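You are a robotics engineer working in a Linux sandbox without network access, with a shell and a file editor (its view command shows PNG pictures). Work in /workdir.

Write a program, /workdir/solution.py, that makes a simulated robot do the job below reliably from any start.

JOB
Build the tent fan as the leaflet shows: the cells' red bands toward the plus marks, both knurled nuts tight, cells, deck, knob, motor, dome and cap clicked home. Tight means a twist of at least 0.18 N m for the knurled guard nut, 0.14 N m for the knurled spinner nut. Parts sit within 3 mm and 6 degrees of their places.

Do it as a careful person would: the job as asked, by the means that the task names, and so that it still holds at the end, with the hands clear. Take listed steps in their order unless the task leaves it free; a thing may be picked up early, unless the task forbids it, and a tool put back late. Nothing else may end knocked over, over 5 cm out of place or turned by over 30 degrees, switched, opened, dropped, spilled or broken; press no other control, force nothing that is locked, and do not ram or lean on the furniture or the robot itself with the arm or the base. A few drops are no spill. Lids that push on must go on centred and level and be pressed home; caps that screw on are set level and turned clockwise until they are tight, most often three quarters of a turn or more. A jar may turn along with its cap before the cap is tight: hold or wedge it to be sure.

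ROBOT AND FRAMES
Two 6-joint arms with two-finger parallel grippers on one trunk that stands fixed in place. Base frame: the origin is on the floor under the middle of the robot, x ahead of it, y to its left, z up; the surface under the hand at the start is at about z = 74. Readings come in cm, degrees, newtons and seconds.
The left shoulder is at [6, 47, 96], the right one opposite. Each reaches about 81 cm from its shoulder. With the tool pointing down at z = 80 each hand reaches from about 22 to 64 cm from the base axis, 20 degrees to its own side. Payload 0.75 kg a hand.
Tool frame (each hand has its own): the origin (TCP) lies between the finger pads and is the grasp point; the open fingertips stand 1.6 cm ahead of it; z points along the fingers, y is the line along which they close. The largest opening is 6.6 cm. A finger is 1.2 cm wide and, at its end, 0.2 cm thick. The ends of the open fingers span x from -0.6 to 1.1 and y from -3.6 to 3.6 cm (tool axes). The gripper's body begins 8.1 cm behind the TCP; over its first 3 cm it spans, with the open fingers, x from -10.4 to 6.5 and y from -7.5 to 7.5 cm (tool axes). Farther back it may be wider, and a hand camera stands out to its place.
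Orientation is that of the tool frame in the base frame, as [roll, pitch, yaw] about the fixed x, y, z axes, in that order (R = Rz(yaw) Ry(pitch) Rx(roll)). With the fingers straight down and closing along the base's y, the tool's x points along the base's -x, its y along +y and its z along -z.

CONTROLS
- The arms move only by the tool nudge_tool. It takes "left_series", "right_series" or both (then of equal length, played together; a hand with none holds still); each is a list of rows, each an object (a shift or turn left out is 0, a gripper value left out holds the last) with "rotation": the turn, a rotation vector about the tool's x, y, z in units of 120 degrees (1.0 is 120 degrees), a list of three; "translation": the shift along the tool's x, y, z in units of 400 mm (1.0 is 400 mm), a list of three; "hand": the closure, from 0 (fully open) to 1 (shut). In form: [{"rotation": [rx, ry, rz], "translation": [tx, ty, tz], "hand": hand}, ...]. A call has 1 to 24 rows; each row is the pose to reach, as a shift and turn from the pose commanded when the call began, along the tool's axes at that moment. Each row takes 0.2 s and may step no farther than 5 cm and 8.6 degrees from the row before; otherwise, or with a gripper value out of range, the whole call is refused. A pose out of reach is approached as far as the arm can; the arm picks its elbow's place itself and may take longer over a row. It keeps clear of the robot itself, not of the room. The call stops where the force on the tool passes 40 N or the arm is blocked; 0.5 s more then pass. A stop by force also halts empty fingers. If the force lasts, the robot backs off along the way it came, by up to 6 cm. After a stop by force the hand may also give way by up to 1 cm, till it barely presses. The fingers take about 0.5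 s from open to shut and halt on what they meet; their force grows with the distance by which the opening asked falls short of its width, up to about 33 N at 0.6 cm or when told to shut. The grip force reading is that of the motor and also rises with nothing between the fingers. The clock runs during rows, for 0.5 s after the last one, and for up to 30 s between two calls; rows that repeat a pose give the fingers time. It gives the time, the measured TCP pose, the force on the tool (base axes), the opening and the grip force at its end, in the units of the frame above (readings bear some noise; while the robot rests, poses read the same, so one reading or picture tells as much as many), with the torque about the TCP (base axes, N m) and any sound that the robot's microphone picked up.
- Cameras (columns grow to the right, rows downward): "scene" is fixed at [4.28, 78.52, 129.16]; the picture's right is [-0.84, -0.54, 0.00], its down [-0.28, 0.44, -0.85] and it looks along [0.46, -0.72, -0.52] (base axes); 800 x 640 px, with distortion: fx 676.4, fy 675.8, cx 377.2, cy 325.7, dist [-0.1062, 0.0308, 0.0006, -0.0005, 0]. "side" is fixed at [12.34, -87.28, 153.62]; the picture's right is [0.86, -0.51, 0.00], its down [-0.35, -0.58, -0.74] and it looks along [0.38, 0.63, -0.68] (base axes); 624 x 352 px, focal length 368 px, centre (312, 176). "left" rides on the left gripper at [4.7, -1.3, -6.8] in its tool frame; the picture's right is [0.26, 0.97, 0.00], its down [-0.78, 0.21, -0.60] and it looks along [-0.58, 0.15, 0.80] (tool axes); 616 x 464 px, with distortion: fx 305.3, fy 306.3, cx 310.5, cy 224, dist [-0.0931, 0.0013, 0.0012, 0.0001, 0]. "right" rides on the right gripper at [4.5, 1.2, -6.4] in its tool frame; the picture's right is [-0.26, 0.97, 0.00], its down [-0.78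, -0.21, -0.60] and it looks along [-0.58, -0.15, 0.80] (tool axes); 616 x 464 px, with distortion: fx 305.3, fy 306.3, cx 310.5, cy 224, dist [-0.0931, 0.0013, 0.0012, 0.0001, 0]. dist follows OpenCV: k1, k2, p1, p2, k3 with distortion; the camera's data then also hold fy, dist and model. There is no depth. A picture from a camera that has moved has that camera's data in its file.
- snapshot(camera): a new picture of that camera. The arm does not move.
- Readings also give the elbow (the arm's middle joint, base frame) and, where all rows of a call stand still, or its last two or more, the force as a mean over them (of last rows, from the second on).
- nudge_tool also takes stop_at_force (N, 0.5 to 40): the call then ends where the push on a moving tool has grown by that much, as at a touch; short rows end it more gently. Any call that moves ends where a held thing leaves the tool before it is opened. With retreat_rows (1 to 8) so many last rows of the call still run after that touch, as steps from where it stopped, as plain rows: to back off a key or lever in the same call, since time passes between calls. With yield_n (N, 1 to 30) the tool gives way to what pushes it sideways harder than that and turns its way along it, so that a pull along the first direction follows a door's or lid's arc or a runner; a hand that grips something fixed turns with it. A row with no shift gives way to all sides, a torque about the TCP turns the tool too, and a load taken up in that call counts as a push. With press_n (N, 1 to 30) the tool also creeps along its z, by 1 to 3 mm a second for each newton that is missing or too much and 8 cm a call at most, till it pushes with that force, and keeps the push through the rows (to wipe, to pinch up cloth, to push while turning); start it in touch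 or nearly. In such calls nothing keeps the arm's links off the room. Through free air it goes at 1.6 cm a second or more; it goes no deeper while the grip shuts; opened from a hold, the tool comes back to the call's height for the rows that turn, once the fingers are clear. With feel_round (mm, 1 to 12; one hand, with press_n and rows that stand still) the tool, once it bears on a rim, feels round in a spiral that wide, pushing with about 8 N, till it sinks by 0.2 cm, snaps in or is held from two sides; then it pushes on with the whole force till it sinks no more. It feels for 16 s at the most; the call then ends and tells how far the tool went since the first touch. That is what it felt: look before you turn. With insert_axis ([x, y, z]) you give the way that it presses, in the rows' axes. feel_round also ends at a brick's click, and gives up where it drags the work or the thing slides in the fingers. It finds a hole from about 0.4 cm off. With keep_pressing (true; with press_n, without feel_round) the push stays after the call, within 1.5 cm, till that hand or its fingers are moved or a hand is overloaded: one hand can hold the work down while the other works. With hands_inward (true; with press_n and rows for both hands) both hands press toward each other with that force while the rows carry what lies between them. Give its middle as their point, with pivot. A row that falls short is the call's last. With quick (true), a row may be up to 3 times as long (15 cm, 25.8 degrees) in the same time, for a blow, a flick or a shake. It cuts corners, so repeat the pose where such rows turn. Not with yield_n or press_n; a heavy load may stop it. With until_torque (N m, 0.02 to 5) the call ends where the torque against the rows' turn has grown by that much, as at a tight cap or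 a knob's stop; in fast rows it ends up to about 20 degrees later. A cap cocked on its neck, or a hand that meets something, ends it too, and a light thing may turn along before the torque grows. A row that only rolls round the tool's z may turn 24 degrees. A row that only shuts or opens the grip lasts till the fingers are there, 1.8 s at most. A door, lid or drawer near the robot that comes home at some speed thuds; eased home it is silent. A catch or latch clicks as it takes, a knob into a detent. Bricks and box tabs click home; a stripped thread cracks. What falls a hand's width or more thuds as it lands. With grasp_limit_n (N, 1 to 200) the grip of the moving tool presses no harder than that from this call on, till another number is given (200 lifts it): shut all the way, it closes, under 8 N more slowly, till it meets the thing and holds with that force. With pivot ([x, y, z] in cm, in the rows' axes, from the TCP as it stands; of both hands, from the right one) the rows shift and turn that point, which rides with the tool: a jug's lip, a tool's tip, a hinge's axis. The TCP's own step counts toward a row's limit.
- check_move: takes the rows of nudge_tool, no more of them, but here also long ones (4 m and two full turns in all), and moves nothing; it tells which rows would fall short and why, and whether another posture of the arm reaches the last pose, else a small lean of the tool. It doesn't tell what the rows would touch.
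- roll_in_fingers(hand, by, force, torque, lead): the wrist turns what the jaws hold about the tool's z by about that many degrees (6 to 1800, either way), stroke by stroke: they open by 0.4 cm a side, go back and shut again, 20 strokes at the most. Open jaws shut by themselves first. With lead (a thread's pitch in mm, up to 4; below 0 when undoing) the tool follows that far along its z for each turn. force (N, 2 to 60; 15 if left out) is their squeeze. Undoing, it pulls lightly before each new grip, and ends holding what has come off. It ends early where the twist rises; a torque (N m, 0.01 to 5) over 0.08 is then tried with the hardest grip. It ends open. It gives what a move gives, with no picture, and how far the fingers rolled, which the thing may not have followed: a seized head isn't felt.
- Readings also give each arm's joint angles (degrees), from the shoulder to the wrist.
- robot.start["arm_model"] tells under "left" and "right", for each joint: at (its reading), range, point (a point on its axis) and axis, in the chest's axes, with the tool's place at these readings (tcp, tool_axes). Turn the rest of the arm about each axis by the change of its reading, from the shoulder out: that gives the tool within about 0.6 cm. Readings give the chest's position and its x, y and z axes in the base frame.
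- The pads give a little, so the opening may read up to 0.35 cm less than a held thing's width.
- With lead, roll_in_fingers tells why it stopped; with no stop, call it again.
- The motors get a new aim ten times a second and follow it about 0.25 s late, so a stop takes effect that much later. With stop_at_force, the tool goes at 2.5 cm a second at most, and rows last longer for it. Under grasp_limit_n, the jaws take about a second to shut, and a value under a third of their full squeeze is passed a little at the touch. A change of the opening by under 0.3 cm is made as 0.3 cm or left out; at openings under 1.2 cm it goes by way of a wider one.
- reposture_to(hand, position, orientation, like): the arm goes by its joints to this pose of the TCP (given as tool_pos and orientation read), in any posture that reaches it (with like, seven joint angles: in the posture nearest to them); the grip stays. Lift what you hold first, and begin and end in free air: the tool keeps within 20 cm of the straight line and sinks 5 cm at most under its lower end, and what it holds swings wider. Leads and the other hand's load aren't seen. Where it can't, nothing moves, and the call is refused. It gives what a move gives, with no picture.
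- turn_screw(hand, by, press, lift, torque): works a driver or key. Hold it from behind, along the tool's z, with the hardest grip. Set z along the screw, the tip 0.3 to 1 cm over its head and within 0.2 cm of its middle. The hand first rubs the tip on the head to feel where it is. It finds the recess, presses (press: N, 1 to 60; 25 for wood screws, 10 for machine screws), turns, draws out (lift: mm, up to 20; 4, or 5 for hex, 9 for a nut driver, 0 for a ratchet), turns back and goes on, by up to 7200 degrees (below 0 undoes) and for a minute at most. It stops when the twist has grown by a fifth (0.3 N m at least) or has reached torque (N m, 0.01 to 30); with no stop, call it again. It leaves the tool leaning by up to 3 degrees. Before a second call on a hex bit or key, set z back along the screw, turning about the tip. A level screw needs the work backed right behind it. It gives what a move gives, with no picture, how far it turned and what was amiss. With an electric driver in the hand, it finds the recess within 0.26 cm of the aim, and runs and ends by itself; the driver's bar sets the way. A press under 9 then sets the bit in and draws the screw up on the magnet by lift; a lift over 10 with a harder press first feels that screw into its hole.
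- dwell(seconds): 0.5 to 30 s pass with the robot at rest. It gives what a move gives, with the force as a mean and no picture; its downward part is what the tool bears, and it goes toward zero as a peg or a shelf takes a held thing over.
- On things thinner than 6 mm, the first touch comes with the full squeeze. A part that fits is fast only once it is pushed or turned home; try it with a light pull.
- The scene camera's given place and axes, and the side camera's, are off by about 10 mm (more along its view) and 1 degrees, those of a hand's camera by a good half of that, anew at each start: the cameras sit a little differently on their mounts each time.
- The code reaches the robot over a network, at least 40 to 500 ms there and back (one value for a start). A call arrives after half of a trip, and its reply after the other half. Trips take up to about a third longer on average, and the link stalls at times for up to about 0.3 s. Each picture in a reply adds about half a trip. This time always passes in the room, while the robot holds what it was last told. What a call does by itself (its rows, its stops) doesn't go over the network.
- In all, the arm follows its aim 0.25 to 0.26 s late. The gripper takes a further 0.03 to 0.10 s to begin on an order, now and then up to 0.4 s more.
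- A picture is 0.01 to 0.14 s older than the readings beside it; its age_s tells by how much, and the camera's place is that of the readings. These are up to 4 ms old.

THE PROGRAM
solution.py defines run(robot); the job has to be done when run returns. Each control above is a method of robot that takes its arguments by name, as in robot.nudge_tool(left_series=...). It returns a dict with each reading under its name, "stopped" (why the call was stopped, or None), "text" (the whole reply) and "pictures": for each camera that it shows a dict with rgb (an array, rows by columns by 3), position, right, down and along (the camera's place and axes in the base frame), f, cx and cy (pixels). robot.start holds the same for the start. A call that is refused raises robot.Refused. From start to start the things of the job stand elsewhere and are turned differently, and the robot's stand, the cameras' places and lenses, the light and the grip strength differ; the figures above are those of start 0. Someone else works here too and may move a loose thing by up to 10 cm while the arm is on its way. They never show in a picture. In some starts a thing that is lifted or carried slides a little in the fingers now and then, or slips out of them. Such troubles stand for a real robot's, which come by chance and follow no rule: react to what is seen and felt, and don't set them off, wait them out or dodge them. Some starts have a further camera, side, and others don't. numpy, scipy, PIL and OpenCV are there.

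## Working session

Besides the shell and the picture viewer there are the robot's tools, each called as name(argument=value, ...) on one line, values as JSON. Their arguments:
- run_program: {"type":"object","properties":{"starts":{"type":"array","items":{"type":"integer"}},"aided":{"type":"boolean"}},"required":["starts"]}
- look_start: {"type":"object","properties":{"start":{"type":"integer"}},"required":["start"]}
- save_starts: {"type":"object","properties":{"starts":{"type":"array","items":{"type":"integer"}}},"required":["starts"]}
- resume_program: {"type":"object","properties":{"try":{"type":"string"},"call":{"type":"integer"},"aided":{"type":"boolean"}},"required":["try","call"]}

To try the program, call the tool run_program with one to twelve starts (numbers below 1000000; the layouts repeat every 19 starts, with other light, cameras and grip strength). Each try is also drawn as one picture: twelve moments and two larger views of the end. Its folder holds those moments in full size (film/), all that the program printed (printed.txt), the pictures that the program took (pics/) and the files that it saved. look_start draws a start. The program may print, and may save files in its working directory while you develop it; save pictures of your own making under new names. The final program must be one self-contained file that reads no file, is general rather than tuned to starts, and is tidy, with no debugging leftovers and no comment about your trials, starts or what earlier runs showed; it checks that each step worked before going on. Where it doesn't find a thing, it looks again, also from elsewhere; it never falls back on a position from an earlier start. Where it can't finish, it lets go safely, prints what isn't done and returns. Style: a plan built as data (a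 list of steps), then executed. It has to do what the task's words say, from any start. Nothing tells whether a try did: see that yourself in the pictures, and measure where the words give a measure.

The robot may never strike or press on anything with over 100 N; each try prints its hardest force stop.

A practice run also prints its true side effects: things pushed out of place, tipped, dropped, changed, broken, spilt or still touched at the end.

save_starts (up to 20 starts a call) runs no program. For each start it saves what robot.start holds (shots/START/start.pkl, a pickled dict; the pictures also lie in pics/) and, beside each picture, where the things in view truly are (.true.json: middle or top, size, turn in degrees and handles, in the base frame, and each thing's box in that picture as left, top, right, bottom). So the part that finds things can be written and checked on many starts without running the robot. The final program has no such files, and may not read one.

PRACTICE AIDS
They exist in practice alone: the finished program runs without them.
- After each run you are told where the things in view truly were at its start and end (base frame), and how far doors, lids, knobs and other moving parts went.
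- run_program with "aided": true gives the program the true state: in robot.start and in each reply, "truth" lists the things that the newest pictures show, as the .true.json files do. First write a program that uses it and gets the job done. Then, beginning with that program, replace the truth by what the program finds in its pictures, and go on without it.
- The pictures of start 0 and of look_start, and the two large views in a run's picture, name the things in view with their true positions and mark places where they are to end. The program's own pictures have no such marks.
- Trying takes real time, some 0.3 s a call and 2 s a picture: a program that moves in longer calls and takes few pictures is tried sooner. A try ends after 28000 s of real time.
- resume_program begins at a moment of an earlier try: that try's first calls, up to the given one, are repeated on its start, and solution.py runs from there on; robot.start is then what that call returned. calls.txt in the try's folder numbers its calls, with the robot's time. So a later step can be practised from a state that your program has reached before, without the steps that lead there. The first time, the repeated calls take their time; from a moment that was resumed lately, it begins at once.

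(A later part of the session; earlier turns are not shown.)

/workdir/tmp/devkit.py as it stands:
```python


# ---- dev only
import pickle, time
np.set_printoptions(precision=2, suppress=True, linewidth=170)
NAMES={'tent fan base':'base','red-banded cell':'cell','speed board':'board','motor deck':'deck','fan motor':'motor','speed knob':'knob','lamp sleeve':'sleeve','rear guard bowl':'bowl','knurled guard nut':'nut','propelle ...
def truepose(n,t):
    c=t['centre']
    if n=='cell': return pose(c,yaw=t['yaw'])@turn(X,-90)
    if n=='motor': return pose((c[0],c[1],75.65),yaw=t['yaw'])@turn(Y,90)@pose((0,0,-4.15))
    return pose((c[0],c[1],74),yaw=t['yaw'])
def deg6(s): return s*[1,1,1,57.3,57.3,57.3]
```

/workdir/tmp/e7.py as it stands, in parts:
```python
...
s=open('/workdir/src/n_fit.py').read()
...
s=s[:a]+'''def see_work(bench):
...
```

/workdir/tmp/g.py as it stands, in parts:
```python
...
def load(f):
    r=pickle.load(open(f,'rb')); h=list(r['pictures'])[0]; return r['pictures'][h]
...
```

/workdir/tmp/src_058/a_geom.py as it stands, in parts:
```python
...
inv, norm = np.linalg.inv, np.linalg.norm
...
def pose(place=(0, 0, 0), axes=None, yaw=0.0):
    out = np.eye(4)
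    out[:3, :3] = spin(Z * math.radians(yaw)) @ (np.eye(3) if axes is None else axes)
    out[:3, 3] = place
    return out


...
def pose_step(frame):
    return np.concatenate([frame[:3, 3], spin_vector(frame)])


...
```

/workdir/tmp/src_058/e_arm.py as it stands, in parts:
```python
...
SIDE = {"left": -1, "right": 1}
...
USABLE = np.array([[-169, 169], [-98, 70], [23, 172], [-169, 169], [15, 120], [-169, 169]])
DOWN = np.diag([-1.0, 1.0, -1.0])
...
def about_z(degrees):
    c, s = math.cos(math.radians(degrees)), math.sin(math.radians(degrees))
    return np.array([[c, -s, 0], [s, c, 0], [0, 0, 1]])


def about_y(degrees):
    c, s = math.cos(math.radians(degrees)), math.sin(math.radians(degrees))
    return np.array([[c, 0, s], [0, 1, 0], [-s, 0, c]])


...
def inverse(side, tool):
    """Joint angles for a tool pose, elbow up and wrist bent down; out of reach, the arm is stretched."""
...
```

```bash
cd /workdir; cat mont.py | head -30; d=runs/058_start2012/pics; ./py - <<'E'
import cv2, numpy as np, json
d='/workdir/runs/058_start2012/pics/'
n=['519_left','524_left','534_left','546_right','551_left','553_left','558_right','560_right','562_right']
ims=[]
for x in n:
    im=cv2.imread(d+x+'.png'); cv2.putText(im,x,(5,20),0,0.7,(0,255,255),2); ims.append(cv2.resize(im,(520,392)))
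    j=json.load(open(d+x+'.json')); print(x, {k:np.round(j[k],2).tolist() for k in ('position','along')})
cv2.imwrite('/workdir/tmp/m2012.jpg',np.vstack([np.hstack(ims[i:i+3]) for i in (0,3,6)]))
E
ls runs/058_start2012; cat build.py; cat dev.py
```

```text
import sys,cv2,numpy as np
def mont(files,cols,w,out):
    ims=[]
    for f in files:
        im=cv2.imread(f) if isinstance(f,str) else f
        s=w/im.shape[1]
        im=cv2.resize(im,None,fx=s,fy=s,interpolation=cv2.INTER_AREA if s<1 else cv2.INTER_CUBIC)
        if isinstance(f,str): cv2.putText(im,f[-32:],(4,14),0,0.45,(0,255,255),1)
        ims.append(im)
    h=max(i.shape[0] for i in ims)
    rows=(len(ims)+cols-1)//cols
    o=np.zeros((rows*h,cols*w,3),np.uint8)
    for k,im in enumerate(ims):
        r,c=divmod(k,cols); o[r*h:r*h+im.shape[0],c*w:c*w+min(w,im.shape[1])]=im[:,:w]
    cv2.imwrite(out,o)
if __name__=='__main__':
    mont(sys.argv[4:],int(sys.argv[2]),int(sys.argv[3]),sys.argv[1])
519_left {'position': [56.5, 35.78, 79.29], 'along': [-0.84, 0.48, -0.25]}
524_left {'position': [55.83, 36.29, 81.15], 'along': [-0.84, 0.49, -0.25]}
534_left {'position': [31.48, -1.78, 87.87], 'along': [0.28, -0.19, -0.94]}
546_right {'position': [38.16, -65.23, 100.57], 'along': [0.14, -0.24, -0.96]}
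551_left {'position': [33.99, 3.88, 102.1], 'along': [0.3, -0.03, -0.95]}
553_left {'position': [32.79, 4.98, 113.77], 'along': [0.3, -0.05, -0.95]}
558_right {'position': [22.65, -10.22, 82.91], 'along': [0.76, 0.64, -0.11]}
560_right {'position': [22.65, -10.21, 82.9], 'along': [0.76, 0.64, -0.11]}
562_right {'position': [22.65, -10.21, 82.9], 'along': [0.76, 0.64, -0.11]}
calls.txt
film
film.png
pics
printed.txt
solution.py
# usage: build.py dev [state.bin] [stop index] | build.py final
import sys,base64
sys.path[:0]=['/workdir','/workdir/tmp']
from dev import *
s=source()
if sys.argv[1]!='final':
    s+=open('tmp/devkit.py').read()+open('tmp/devkit2.py').read().split('def checkpoint')[0]+'STATE=None; N0=0; STOP=None\n'
    for a in sys.argv[2:]:
        if a.endswith('.bin'): s+=f"STATE={base64.b64encode(open(a,'rb').read())!r}; N0={int(os.path.basename(a).split('_')[1])}\n"
        else: s+=f'STOP={int(a)}\n'
    s+=open('tmp/devrun.py').read()
    if sys.argv[1]!='dev': s+=open(sys.argv[1]).read()
open('solution.py','w').write(s)
# static checks: undefined globals, unknown attributes, unused names
import dis,builtins,types,ast,re
g={}; code=compile(s,'solution.py','exec'); exec(code,g)
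def walk(c):
    yield c
    for k in c.co_consts:
        if isinstance(k,types.CodeType): yield from walk(k)
for c in walk(code):
    for i in dis.get_instructions(c):
        if i.opname=='LOAD_GLOBAL' and i.argval not in g and not hasattr(builtins,i.argval): print('UNDEFINED',i.argval,'in',c.co_name)
src=source(); tree=ast.parse(src)
stored={n.attr for n in ast.walk(tree) if isinstance(n,ast.Attribute) and isinstance(n.ctx,ast.Store)}|{n.name for n in ast.walk(tree) if isinstance(n,ast.FunctionDef)}
fields={f for v in g.values() if isinstance(v,type) for f in dir(v)}
for n in ast.walk(tree):
    if isinstance(n,ast.Attribute) and isinstance(n.ctx,ast.Load) and n.attr not in stored|fields and not any(hasattr(m,n.attr) for m in (g['np'],g['np'].ndarray,g['np'].linalg,g['cv2'],g['math'],re,list,dict,str,set,slice,g['np'].ufunc,g['np'].random,g['np'].random.Generator)) and n.attr not in('Refused','start'): print('ATTRIBUTE?',n.attr,n.lineno)
names=[n.name for n in ast.walk(tree) if isinstance(n,(ast.FunctionDef,ast.ClassDef))]+[t.id for n in tree.body if isinstance(n,ast.Assign) for t in ast.walk(n) if isinstance(t,ast.Name) and isinstance(t.ctx,ast.Store)]
for n in names:
    if len(re.findall(rf'\b{n}\b',src))<2 and not n.startswith('__'): print('UNUSED',n)
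for k,l in enumerate(src.split('\n')):
    if len(l)>124: print('LONG',k+1,len(l))
import sys, os, pickle, glob, json, time
import numpy as np, cv2
sys.path.insert(0,'/workdir')
from mont import mont
np.set_printoptions(precision=2, suppress=True, linewidth=170)
def source(letters='abcdefghijklmno'):
    return ''.join(open(f).read() for f in sorted(glob.glob('/workdir/src/?_*.py')) if os.path.basename(f)[0] in letters)
def use(g,letters='abcdefghijklmno'):
    for f in sorted(glob.glob('/workdir/src/?_*.py')):
        if os.path.basename(f)[0] in letters: exec(compile(open(f).read(),f,'exec'),g)
def loadpic(f):
    if f.endswith('.pkl'):
        r=pickle.load(open(f,'rb')); return list(r['pictures'].values())[0]
    d=json.load(open(f[:-4]+'.json')); d['rgb']=cv2.imread(f)[:,:,::-1].copy(); return d
def draw(pic,outs,scale=2,box=None,gamma=0.75):
    im=cv2.resize((255*(pic.rgb[:,:,::-1]/255)**gamma).astype(np.uint8),None,fx=scale,fy=scale,interpolation=cv2.INTER_CUBIC)
    allp=[]
    for o,fr in outs:
        if not o.count: continue
        px=pic.project(o.points@fr[:3,:3].T+fr[:3,3]); r,w,_=o.pull(fr,0.8); allp.append(px)
        for p,ww in zip(px,w):
            c=(0,255,0) if ww>0.5 else (0,0,255)
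            cv2.circle(im,tuple(((p+0.5)*scale*16-8).astype(int)),14,c,-1,cv2.LINE_AA,4)
    if box and allp:
        P=np.concatenate(allp); c=(P.min(0)+P.max(0))/2*scale; h=int(((P.max(0)-P.min(0)).max()/2+box)*scale)
        im=cv2.getRectSubPix(im,(2*h,2*h),tuple(np.round(c)))
    return im
```

View /workdir/tmp/m2012.jpg

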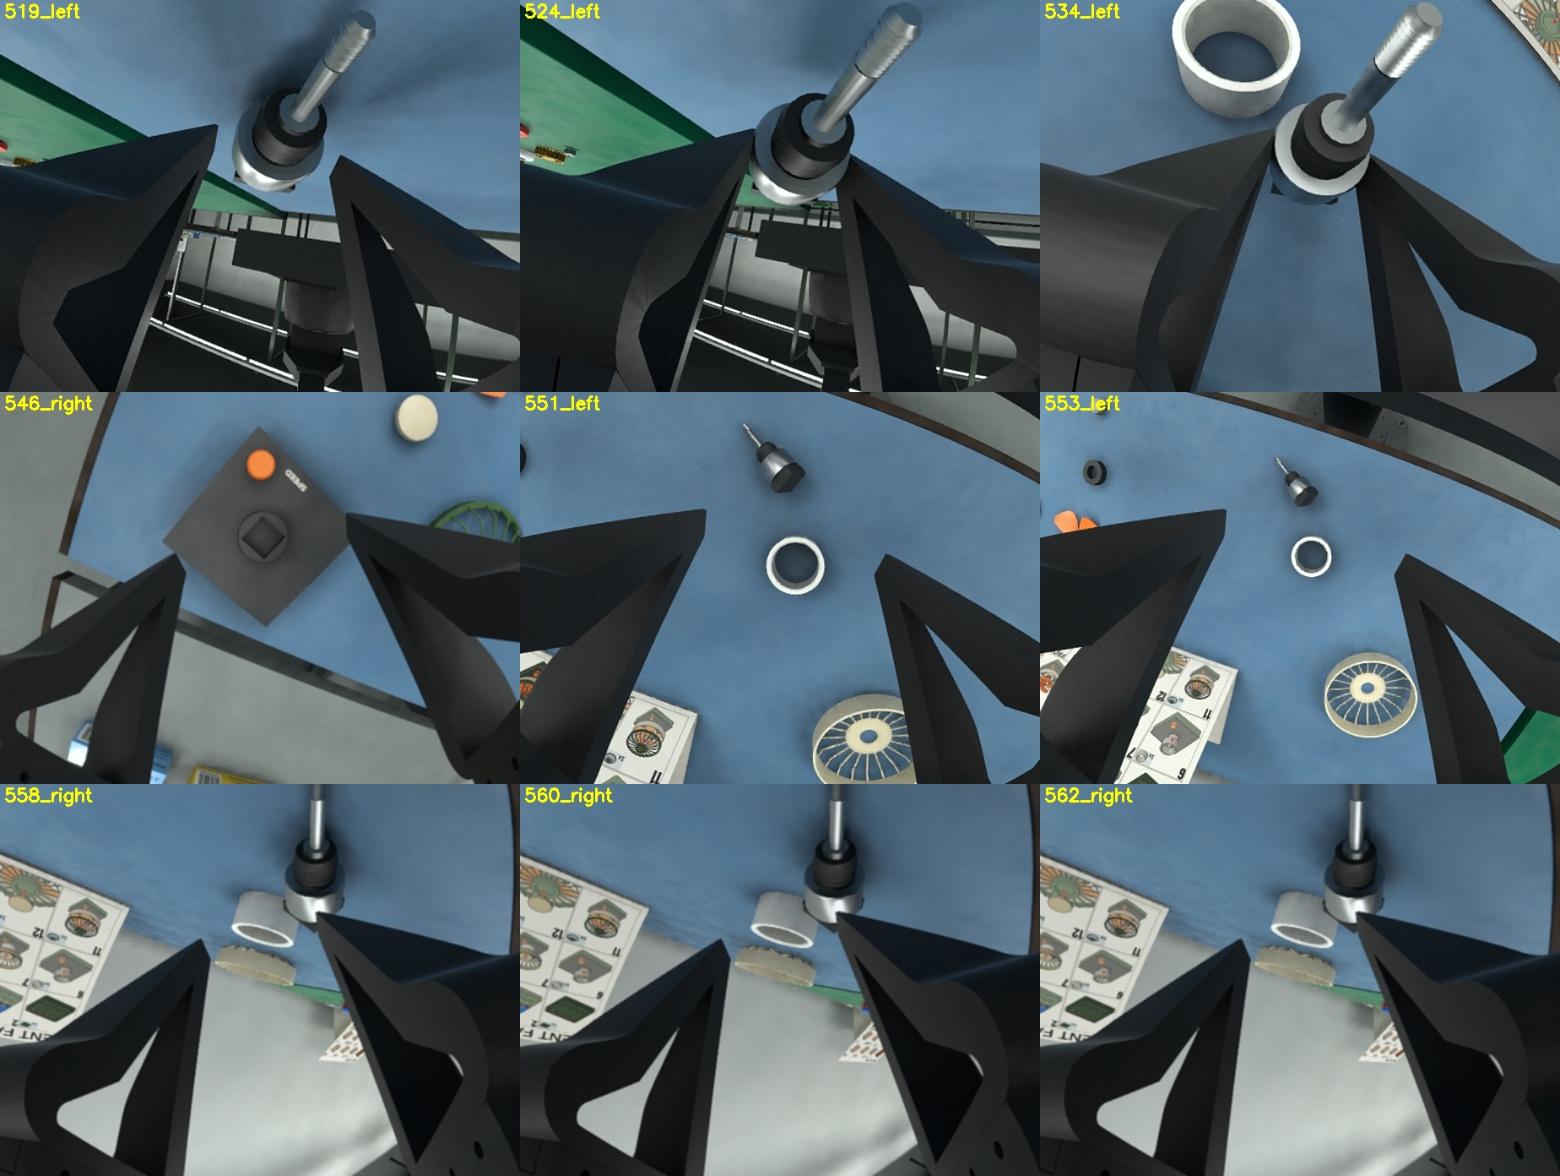

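```bash
cd /workdir; cmp solution.py tmp/solution_058.py; cat > solution.py <<'E'
import numpy as np
def run(robot):
    print(robot.start["text"])
    for d in ([0,0,1],[0,0,-1],[1,0,0],[0,1,0],[-1,0,0],[0,-1,0]):
        rows=[dict(translation=(np.array(d)*k/40).tolist(), rotation=[0,0,0]) for k in (0,1,2,4,6)]
        r=robot.check_move(right_series=rows)
        print(d, r["text"][:700])
    rows=[dict(translation=[0,0,k/40], rotation=[0,0,0]) for k in (1,2,3)]
    r=robot.nudge_tool(right_series=rows)
    print(r["text"], r["stopped"])
E
```

```text
(no output)
```

resume_program(try="058_start2012", call=511)

```text
start 2012: the program ran to its end; ended at 753 s after 7 calls; force stops 0; side effects: none; picture: runs/059_start2012/film.png
truly, at the start (base frame, cm): tent fan base middle [46.0, -15.9, 75.5], turned -94.0 degrees; speed board middle [29.7, -21.0, 75.6], turned -173.0 degrees; lamp sleeve middle [39.3, 4.2, 75.4], turned 102.0 degrees; rear guard bowl middle [58.1, 21.3, 75.9], turned -175.0 degrees; propeller middle [52.3, -37.5, 75.2], turned -157.0 degrees; red-banded cell middle [28.9, 8.2, 74.9], turned -18.0 degrees; red-banded cell middle [30.7, -6.1, 74.9], turned 70.0 degrees; red-banded cell middle [34.3, 16.0, 74.9], turned 124.0 degrees; red-banded cell middle [32.0, 34.0, 74.9], turned 85.0 degrees; motor deck middle [53.0, 2.8, 74.9], turned 115.0 degrees; speed knob middle [37.6, -6.1, 74.7], turned 175.0 degrees; fan motor middle [50.0, 39.7, 75.6], turned -36.0 degrees; knurled guard nut middle [38.3, -35.3, 74.6], turned 93.0 degrees; knurled spinner nut middle [27.6, -37.5, 74.8], turned 4.0 degrees; domed guard middle [63.8, -60.1, 76.1], turned -118.0 degrees; hub cap middle [48.5, -50.7, 74.7], turned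 105.0 degrees
truly, at the end (base frame, cm): tent fan base middle [40.1, -67.5, 75.5], turned 164.0 degrees; speed board middle [40.2, -63.0, 76.8], turned 166.0 degrees; lamp sleeve middle [39.5, 4.4, 75.4], turned 101.0 degrees; rear guard bowl middle [58.1, 21.3, 75.9], turned -175.0 degrees; propeller middle [52.3, -37.5, 75.2], turned -157.0 degrees; red-banded cell middle [35.5, -68.2, 75.5], turned 164.0 degrees; red-banded cell middle [43.6, -70.5, 75.6], turned 164.0 degrees; red-banded cell middle [40.9, -69.7, 75.5], turned 164.0 degrees; red-banded cell middle [38.2, -68.9, 75.6], turned 165.0 degrees; motor deck middle [40.1, -67.5, 77.5], turned 164.0 degrees; speed knob middle [37.3, -62.3, 78.2], turned 99.0 degrees; fan motor middle [29.9, -2.0, 75.3], turned -24.0 degrees; knurled guard nut middle [38.3, -35.3, 74.6], turned 93.0 degrees; knurled spinner nut middle [27.6, -37.5, 74.8], turned 4.0 degrees; domed guard middle [63.8, -60.1, 76.1], turned -118.0 degrees; hub cap middle [48.5, -50.7, 74.7], turned 105.0 degrees
t: 751.4
left_tool_pos: [26.59, 47.45, 101.74]
left_orientation: [180.0, 2.4, 178.2]
left_ft_force: [3.7, 0.1, 3.0]
left_ft_torque: [-0.05, 0.17, -0.01]
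left_gripper_width: 6.57
left_grasp_force: 0.0
left_joint angles: [-1.3, -30.5, 0.0, 126.6, 0.1, 81.5, -3.2]
left_elbow: [-4.1, 46.81, 124.91]
right_tool_pos: [29.03, -4.88, 81.83]
right_orientation: [-149.4, 39.0, -106.7]
right_ft_force: [0.9, -6.7, 4.2]
right_ft_torque: [0.0, 0.17, 0.16]
right_gripper_width: 4.37
right_grasp_force: 0.1
right_joint angles: [73.7, 27.5, 0.0, 117.9, -96.8, 31.1, 98.2]
right_elbow: [11.42, -28.71, 119.88]
right hand out of reach, approached as far as the arm can: row 1 (row 1: the arm would meet the robot's body; short by 1.4 cm and 1.0 degrees)
right joints allow a turn about the tool's z of: [70.0, 0.0]
chest position: [0.0, -0.0, 96.01]
chest axes: [[1.0, 0.0, 0.0], [0.0, 1.0, 0.0], [0.0, 0.0, 1.0]]
[0, 0, 1] every row is in reach
[0, 0, -1] every row is in reach
[1, 0, 0] right hand would fall short: row 2, 3, 4, 5 (row 2: the arm would meet the robot's body; short by 1.0 cm and 0.0 degrees; no clear posture reaches the last pose from here; it does with the tool turned by [-11.0, 27.0, 5.0] degrees about the base axes)
[0, 1, 0] right hand would fall short: row 2, 3, 4, 5 (row 2: the arm would meet the robot's body; short by 1.0 cm and 0.0 degrees; no clear posture reaches the last pose from here; it does with the tool turned by [6.0, 22.0, 19.0] degrees about the base axes)
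[-1, 0, 0] every row is in reach
[0, -1, 0] every row is in reach
t: 753.0
left_tool_pos: [26.59, 47.45, 101.74]
left_orientation: [180.0, 2.4, 178.2]
left_ft_force: [4.5, -0.1, 2.7]
left_ft_torque: [-0.01, 0.2, 0.02]
left_gripper_width: 6.57
left_grasp_force: 0.1
left_joint angles: [-1.3, -30.5, 0.0, 126.6, 0.1, 81.5, -3.2]
left_elbow: [-4.1, 46.81, 124.91]
right_tool_pos: [30.35, -3.47, 79.56]
right_orientation: [-149.7, 38.6, -106.1]
right_ft_force: [-1.5, -3.3, 2.6]
right_ft_torque: [-0.02, -0.09, -0.13]
right_gripper_width: 4.37
right_grasp_force: 0.1
right_joint angles: [72.0, 32.7, 0.0, 113.6, -100.2, 29.7, 100.0]
right_elbow: [12.6, -26.78, 118.01]
right joints allow a turn about the tool's z of: [70.0, -60.0]
chest position: [0.0, -0.0, 96.01]
chest axes: [[1.0, 0.0, 0.0], [0.0, 1.0, 0.0], [0.0, 0.0, 1.0]] None
```

```bash
cd /workdir; cat src/j_room.py; cat src/a_geom.py; cat tmp/devrun.py; cat tmp/ed.py
```

```text
# ---------------------------------------------------------------- room for the hand

FINGER = dict(z=(-8.1, -5.0, -3.7, 1.55), front=(2.0, 2.8, 1.95, 0.9), back=(-3.2, -2.35, -2.0, -0.25),
              inner=(1.0, 0.85, 0.55, 0.0), outer=(3.2, 2.6, 2.45, 0.2))
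HAND_BOXES = np.array([[(-7.5, -7.5, -22.0), (6.0, 7.5, -8.1)], [(-10.4, -3.5, -16.0), (0.0, 3.5, -9.8)],
                       [(2.5, -3.8, -11.0), (6.6, 3.8, -5.8)]])
HAND_CORNERS = np.array([(x, y, z) for box in HAND_BOXES for x in box[:, 0] for y in box[:, 1] for z in box[:, 2]])


def box_distance(points, low, high):
    beyond = np.maximum(low - points, points - high)
    return norm(np.maximum(beyond, 0), axis=1) + np.minimum(beyond.max(1), 0)


def finger_distance(points, width):
    x, side, z = points[:, 0], np.abs(points[:, 1]) - width / 2, points[:, 2]
    front, back, inner, outer = (np.interp(z, FINGER["z"], FINGER[key]) for key in ("front", "back", "inner", "outer"))
    return np.maximum.reduce([x - front, back - x, 0.9 * (side - outer), inner - side, z - TIPS[2]])


def hand_room(tool, width, points):
    """The least distance of the hand from these points and of its body from the table; the body's counts less."""
    local = carry(inv(tool), points)
    local = local[(np.abs(local + 8 * Z) < 18).all(1)]
    body = min([box_distance(local, *box).min(initial=9) for box in HAND_BOXES]
               + [carry(tool, HAND_CORNERS)[:, 2].min() - TABLE])
    return min(finger_distance(local, width).min(initial=9), body - 0.5)


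def part_room(shape, frame, points):
    """The least distance of a part's bounding box, or cylinder if it is round, from these points."""
    local, low, high = carry(inv(frame), points), shape.points.min(0), shape.points.max(0)
    across = norm(shape.points[:, :2], axis=1).max()
    return np.maximum(box_distance(local, low, high), norm(local[:, :2], axis=1) - across).min(initial=9)


def raised(hand, tool, height):
    """Joint angles for the tool so much higher, drawn in toward the shoulder as far as need be."""
    tool = shifted(tool, Z * height)
    inward = unit((shoulder(hand.side) - tool[:3, 3]) * (1, 1, 0))
    for distance in np.arange(0, 25, 0.5):
        q = hand.joints_for(shifted(tool, inward * distance))
        if q[2] > USABLE[2, 0] + 2:
            break
    return q


def laden_room(hand, tool, points):
    """The least distance of a hand and its load from these points and from the table."""
    least = min(hand_room(tool, hand.width, points), carry(tool, TIPS)[2] - TABLE)
    if hand.load:
        shape, frame = hand.load.shape, tool @ hand.load.local
        least = min(least, part_room(shape, frame, points), carry(frame, shape.points)[:, 2].min() - TABLE)
    return least


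def clearing(hand, tools, points, needed):
    """Joint angles along these poses, raised to have the room needed, and by how much they fall short of it."""
    def rise_at(tool, room):
        best = -math.inf, 0
        for rise in (0, 1, 2, 3, 4.5, 6, 8, 10, 12.5, 15, 19, 23):
            spare = min(laden_room(hand, hand.tool_at(raised(hand, tool, rise)), points) - room, 0)
            best = (spare, rise) if spare > best[0] + 0.05 else best
            if best[0] > -0.06:
                break
        return best
    spares, rises = np.transpose([rise_at(tool, room) for tool, room in zip(tools, needed)])
    return [raised(hand, tool, rise) for tool, rise in zip(tools, maximum_filter1d(rises, 5))], -spares.min()


def travel(hand, goal, points, margin=1.5):
    """Goes to these joint angles over all that is in the way; a load is carried slowly, low and straight."""
    pace = 2.0 if hand.load else 4.0
    swung = np.array([hand.tool_at(q) for q in [hand.q, *between(hand.side, hand.q, goal, pace)]])
    low, straight = swung.copy(), swung.copy()
    straight[:, :2, 3] = np.linspace(*swung[[0, -1], :2, 3], len(swung))
    low[:, 2, 3] = straight[:, 2, 3] = swung[[0, -1], 2, 3].min()
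    for tools in (straight, low, swung) if hand.load else (swung,):
        needed = np.min([laden_room(hand, end, points) + 0.5 * norm((tools - end)[:, :2, 3], axis=1)
                         for end in swung[[0, -1]]], 0)
        path, short = clearing(hand, tools, points, np.minimum(needed, margin))
        path = [hand.q, *path, goal]
        if short < margin and all(reachable(q, -3) for q in path[1:]) and np.abs(np.diff(path, axis=0)).max() < 60:
            return hand.follow(path[1:], 3.0 if hand.load else 4.5)
    raise Trouble(f"the {hand.side} arm finds no free way")
import math
import re
from collections import Counter, namedtuple
from functools import cached_property
from itertools import product

import cv2
import numpy as np
from scipy.linalg import block_diag
from scipy.ndimage import maximum_filter1d
from scipy.spatial import cKDTree
from scipy.spatial.transform import Rotation

# ---------------------------------------------------------------- geometry
# Lengths are in cm. A pose is a 4 x 4 matrix; a step is (shift, rotation vector).

X, Y, Z = np.eye(3)
inv, norm = np.linalg.inv, np.linalg.norm


def unit(v):
    return np.asarray(v, float) / norm(v)


def spin(vector):
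    return cv2.Rodrigues(np.asarray(vector, float))[0]


def spin_vector(matrix):
    return Rotation.from_matrix(matrix[:3, :3]).as_rotvec()


def pose(place=(0, 0, 0), axes=None, yaw=0.0):
    out = np.eye(4)
    out[:3, :3] = spin(Z * math.radians(yaw)) @ (np.eye(3) if axes is None else axes)
    out[:3, 3] = place
    return out


def turn(axis, degrees):
    return pose(axes=spin(unit(axis) * math.radians(degrees)))


def step_pose(step):
    return pose(step[:3], spin(step[3:6]))


def pose_step(frame):
    return np.concatenate([frame[:3, 3], spin_vector(frame)])


def adjoint(frame):
    """Turns a step in the frame's own axes into the same step in its parent's axes."""
    out = np.zeros((6, 6))
    out[:3, :3] = out[3:, 3:] = frame[:3, :3]
    out[:3, 3:] = np.cross(frame[:3, 3], frame[:3, :3].T).T
    return out


def shifted(frame, by):
    return pose(by) @ frame


def carry(frame, points):
    return np.asarray(points, float) @ frame[:3, :3].T + frame[:3, 3]


def yaw_of(vector):
    return math.degrees(math.atan2(vector[1], vector[0]))


def wrap(degrees, period=360.0):
    return (degrees + period / 2) % period - period / 2


def angle(a, b):
    return math.degrees(math.atan2(norm(np.cross(a, b)), np.dot(a, b)))


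def aligning(a, b):
    """The smallest rotation that takes direction a to direction b."""
    axis = np.cross(a, b)
    return spin(axis / max(norm(axis), 1e-12) * math.radians(angle(a, b)))


def gap(a, b):
    """Distance and angle (degrees) between two poses."""
    step = pose_step(inv(a) @ b)
    return norm(step[:3]), math.degrees(norm(step[3:]))


def blend(a, b, share):
    return a @ step_pose(pose_step(inv(a) @ b) * share)



# ---- dev wrapper: logging, overlays, checkpoints
import traceback, builtins
ROBOT=None; TROUBLES=[]; T0=time.time()
def log(*a):
    with open('log.txt','a') as f: builtins.print(f'{ROBOT.n:4d}',*a,file=f)
_read=Hand.read
def read(h,reply):
    _read(h,reply)
    if ROBOT and hasattr(h,'aim'):
        with open('detail.txt','a') as f: builtins.print(ROBOT.n,'%.1f'%reply['t'],h.side[0],'tips',carry(h.local,TIPS),'q',h.q,'F',reply[h.side+'_ft_force'],'T',reply[h.side+'_ft_torque'],'w',h.width,file=f)
Hand.read=read
np.set_printoptions(linewidth=300)
def small_overlay(v,n):
    pic=v.picture; im=cv2.resize((255*(pic.rgb[:,:,::-1]/255)**0.7).astype(np.uint8),None,fx=2,fy=2,interpolation=cv2.INTER_CUBIC); back=inv(v.hand.camera.world())
    for b in [v.hand.fingers]+[p for p in v.parts if p.known]:
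        fr=back@b.world(); s=b.shape; sh=s.facing(fr); a,c,one,other=s.edges.T; e=(sh[one]!=sh[other])|(sh[one]&s.sharp); P=carry(fr,s.points)
        if P[:,2].min()<1 or angle(P.mean(0),Z)>65: continue
        px=((pic.project(P)+0.5)*32-8).astype(int); f=v.fits.get(b); col=(255,200,0) if f is None else (0,255,0) if f.share>GOOD_FIT else (0,0,255)
        for i,j in zip(a[e],c[e]):
            m=1+int(norm(px[i]-px[j])/16/14)
            for q in pic.project(P[i]+np.arange(m)[:,None]/m*(P[j]-P[i])): cv2.circle(im,tuple(((q+0.5)*32-8).astype(int)),14,col,-1,cv2.LINE_AA,4)
    cv2.putText(im,str(n),(5,25),0,0.9,(0,255,255),2); cv2.imwrite(f'ov_{n:04d}.jpg',im,[cv2.IMWRITE_JPEG_QUALITY,80])
def truth_errors(v):
    out=[]
    for t in (ROBOT.last.get('truth') or []):
        k=NAMES.get(t['name']); c=[p for p in v.parts if p.kind==k and p.known and p in v.fits]
        if not c: continue
        d=min((p.middle()-t['centre'] for p in c),key=norm)
        if norm(d)>1.3 and (k!='cell' or norm(d)<3): out.append(f'{k}!{norm(d):.1f}')
    return ' '.join(out)
_look=Bench.look
def look(s,hand,kinds=()):
    v=_look(s,hand,kinds); small_overlay(v,ROBOT.n); back=inv(hand.camera.world())
    with open('views.pkl','ab') as f: pickle.dump(dict(n=ROBOT.n,side=hand.side,told=v.picture.told,tone=v.picture.table_tone,cam=hand.camera.world(),width=hand.width,tool=back@hand.local,parts=[(p.kind,back@p.world(),v.fits[p].share if p in v.fits else None,'held' if p is hand.load else 'seat' if p.seat else '') for p in v.parts if p.known]),f)
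    log('   see',hand.side[0],' '.join(f"{getattr(b,'kind','fin')[:4]}{'*' if b is hand.load else ''}:{f.share:.2f}/{f.count}" for b,f in v.fits.items() if b is hand.load or b is hand.fingers or b.seat or b.kind in('base',*kinds) or f.count>10 and f.share<0.6),truth_errors(v)); return v
Bench.look=look
def traced(name,tell,owner=None):
    f=getattr(owner,name) if owner else globals()[name]
    def g(*a,**k):
        r=f(*a,**k); log(' ',name,tell(r,*a,**k)); return r
    setattr(owner,name,g) if owner else globals().__setitem__(name,g)
def before(name,tell):
    f=globals()[name]
    def g(*a,**k): log(name,tell(*a,**k)); return f(*a,**k)
    globals()[name]=g
before('pick',lambda b,h,p,t:f'{p.kind} {h.side} at {p.middle()} tilt {angle(t[:3,2],-Z):.0f} q {h.joints_for(t).round()}')
before('put',lambda b,h,f:f'{h.load.kind} at {f[:3,3]} w {h.width}')
before('find',lambda b,p:p.kind+(' MISSED' if p.missed else ''))
before('recover',lambda b:'')
before('peek',lambda b,v:'')
before('press_on',lambda b,p:p.kind)
traced('choose_site',lambda r,b:f'{b.builder.side} {b.site}')
traced('find_camera',lambda r,h:f'{h.side} {pose_step(inv(h.mount)@h.camera.local)[:3]}')
traced('survey',lambda r,b:'; '.join(f'{p.kind} {p.middle()[:2].round(1)}' for p in b.parts))
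def state(r,s,*a): return f'{r} off {s.offset()} tilt {angle((inv(s.bench.base.world())@s.part.world())[:3,2],s.frame[:3,2]):.1f} F {s.hand.force} w {s.hand.width} open {s.bench.open_catches()}'
for n_ in ('hover','line_up','ease','sink','press'): traced(n_,state,Fitting)
traced('push',lambda r,h,t,f=0:f'{f} z {h.local[2,3]:.2f} lag {h.local[2,3]-t[2,3]:.2f} F {h.force} {r or ""}',Hand)
traced('roll',lambda r,h,d,*a,**k:f'{d} q6 {h.q[5]:.0f} T {h.twist} F {h.force} w {h.width} {r or ""}',Hand)
traced('descend',lambda r,h,d:f'{d:.2f} z {h.local[2,3]:.2f} F {h.force}',Hand)
traced('land',lambda r,h,t:f'short {h.local[2,3]-t[2,3]:.2f} F {h.force}',Hand)
_ps=View.plug_share; PS=[]
def plug_share(v,m,y):
    PS.append(_ps(v,m,y))
    if y==42: log('  plug',np.argmax(PS[-30:])*3-45,''.join(str(int(10*x)) for x in PS[-30:]))
    return PS[-1]
View.plug_share=plug_share
traced('shut',lambda r,h,f:f'{f} w {h.width}',Hand)
traced('come_over',lambda r,b,z,roll,pt=TIPS:f'{carry(inv(b.base.world())@b.builder.local,pt)-z} q6 {b.builder.q[5]:.0f}')
_settle=settle
def settle(b,p): log('  settle',p.kind,(p.local-home_of(b,p))[:3,3],'tilt %.1f'%angle(p.local[:3,2],home_of(b,p)[:3,2])); _settle(b,p)
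_attempt=attempt
def attempt(name,action):
    def act():
        try: action()
        except Trouble as t:
            log('TROUBLE',name,t); TROUBLES.append(name)
            if len(TROUBLES)>9: print('too many troubles'); raise SystemExit
            raise
        except Exception: log('BUG',traceback.format_exc()); print('BUG',traceback.format_exc()[-300:]); raise SystemExit
    return _attempt(name,act)
_carry_out=carry_out
def carry_out(bench,step):
    i=next(k for k,s in enumerate(PLAN) if s is step); open(f'state_{ROBOT.n:04d}_{i}.bin','wb').write(dumps((bench,i))); log('=====',i,step.name,'%.0f s'%(time.time()-T0))
    return _carry_out(bench,step)
def run(robot):
    global ROBOT
    ROBOT=robot=Counted(robot,N0); bench,i=loads(base64.b64decode(STATE),robot) if STATE else (Bench(robot),0)
    for p in bench.parts:
        for k_,v_ in dict(snaps_before=0,fallen=False,missed=False,last_hold=np.eye(4),failed_grasps=[]).items(): p.__dict__.setdefault(k_,v_)
        if p.seat: p.seat=next(s.arguments[0] for s in PLAN if s.arguments and s.arguments[0].kind==p.kind and np.allclose(s.arguments[0].frame,p.seat.frame))
    try: execute(bench,PLAN[i:STOP])
    except SystemExit: pass
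    log('real %.0f s'%(time.time()-T0))
def sub(p,*pairs):
    p='/workdir/'+(p if '/' in p else f'src/{p}.py'); s=open(p).read()
    for a,b in zip(pairs[::2],pairs[1::2]):
        assert a in s,(p,a); s=s.replace(a,b)
    open(p,'w').write(s)
```

View /workdir/start0/pics/000_side.png

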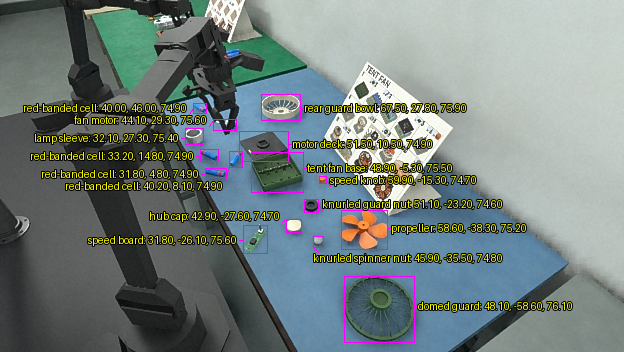

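```bash
cd /workdir; cat src/a_geom.py src/e_arm.py > solution.py; cat >> solution.py <<'E'
import pickle
def run(robot):
    rng=np.random.default_rng(0); out=[]
    for side in SIDE:
        r=robot.start
        here=pose(r[side+"_tool_pos"],Rotation.from_euler("xyz",r[side+"_orientation"],degrees=True).as_matrix())
        n=0
        while n<220:
            tilt=rng.choice([0,15,30,45,55]); R=about_z(rng.uniform(-180,180)); R=R@about_y(tilt)@R.T@about_z(rng.uniform(-180,180))@DOWN
            y=-SIDE[side]*rng.uniform(-15,40); z=rng.choice([76,80,86,95,105])
            a=pose((42,y,z),R); b=pose((10,y,z),R)
            q=inverse(side,a)
            if not ((q>USABLE[:,0]+3)&(q<USABLE[:,1]-3)).all(): continue
            steps=[pose_step(inv(here)@t) for t in (a,b)]
            rows=[dict(translation=(s[:3]/40).tolist(),rotation=(np.degrees(s[3:])/120).tolist()) for s in steps]
            try: t=robot.check_move(**{side+"_series":rows})["text"]
            except robot.Refused as e: t="REFUSED "+str(e)
            out.append((side,a,b,t)); n+=1
    pickle.dump(out,open("probe.pkl","wb"))
    for o in out[:5]: print(o[3])
E
```

```text
(no output)
```

resume_program(try="058_start2012", call=1)

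```text
start 2012: the program ran to its end; ended at 23 s after 440 calls; force stops 0; side effects: none; picture: runs/060_start2012/film.png
truly, at the start (base frame, cm): tent fan base middle [46.0, -15.9, 75.5], turned -94.0 degrees; speed board middle [29.7, -21.0, 75.6], turned -173.0 degrees; lamp sleeve middle [39.3, 4.2, 75.4], turned 102.0 degrees; rear guard bowl middle [58.1, 21.3, 75.9], turned -175.0 degrees; propeller middle [52.3, -37.5, 75.2], turned -157.0 degrees; red-banded cell middle [28.9, 8.2, 74.9], turned -18.0 degrees; red-banded cell middle [30.7, -6.1, 74.9], turned 70.0 degrees; red-banded cell middle [34.3, 16.0, 74.9], turned 124.0 degrees; red-banded cell middle [32.0, 34.0, 74.9], turned 85.0 degrees; motor deck middle [53.0, 2.8, 74.9], turned 115.0 degrees; speed knob middle [37.6, -6.1, 74.7], turned 175.0 degrees; fan motor middle [50.0, 39.7, 75.6], turned -36.0 degrees; knurled guard nut middle [38.3, -35.3, 74.6], turned 93.0 degrees; knurled spinner nut middle [27.6, -37.5, 74.8], turned 4.0 degrees; domed guard middle [63.8, -60.1, 76.1], turned -118.0 degrees; hub cap middle [48.5, -50.7, 74.7], turned 105.0 degrees
truly, at the end (base frame, cm): tent fan base middle [46.0, -15.9, 75.5], turned -94.0 degrees; speed board middle [29.7, -21.0, 75.6], turned -173.0 degrees; lamp sleeve middle [39.3, 4.2, 75.4], turned 102.0 degrees; rear guard bowl middle [58.1, 21.3, 75.9], turned -175.0 degrees; propeller middle [52.3, -37.5, 75.2], turned -157.0 degrees; red-banded cell middle [28.9, 8.2, 74.9], turned -18.0 degrees; red-banded cell middle [30.7, -6.1, 74.9], turned 70.0 degrees; red-banded cell middle [34.3, 16.0, 74.9], turned 124.0 degrees; red-banded cell middle [32.0, 34.0, 74.9], turned 85.0 degrees; motor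 deck middle [53.0, 2.8, 74.9], turned 115.0 degrees; speed knob middle [37.6, -6.1, 74.7], turned 175.0 degrees; fan motor middle [50.0, 39.7, 75.6], turned -36.0 degrees; knurled guard nut middle [38.3, -35.3, 74.6], turned 93.0 degrees; knurled spinner nut middle [27.6, -37.5, 74.8], turned 4.0 degrees; domed guard middle [63.8, -60.1, 76.1], turned -118.0 degrees; hub cap middle [48.5, -50.7, 74.7], turned 105.0 degrees
every row is in reach
left hand would fall short: row 2 (row 2: the arm would meet the robot's body; short by 17.9 cm and 0.0 degrees; no clear posture reaches the last pose from here)
left hand would fall short: row 1, 2 (row 1: joint 6 at its end (1 is at the shoulder); short by 5.4 cm and 29.0 degrees; another posture of the arm reaches the last pose)
every row is in reach
left hand would fall short: row 2 (row 2: the arm would meet the robot's body; short by 11.9 cm and 0.0 degrees; no clear posture reaches the last pose from here)
```

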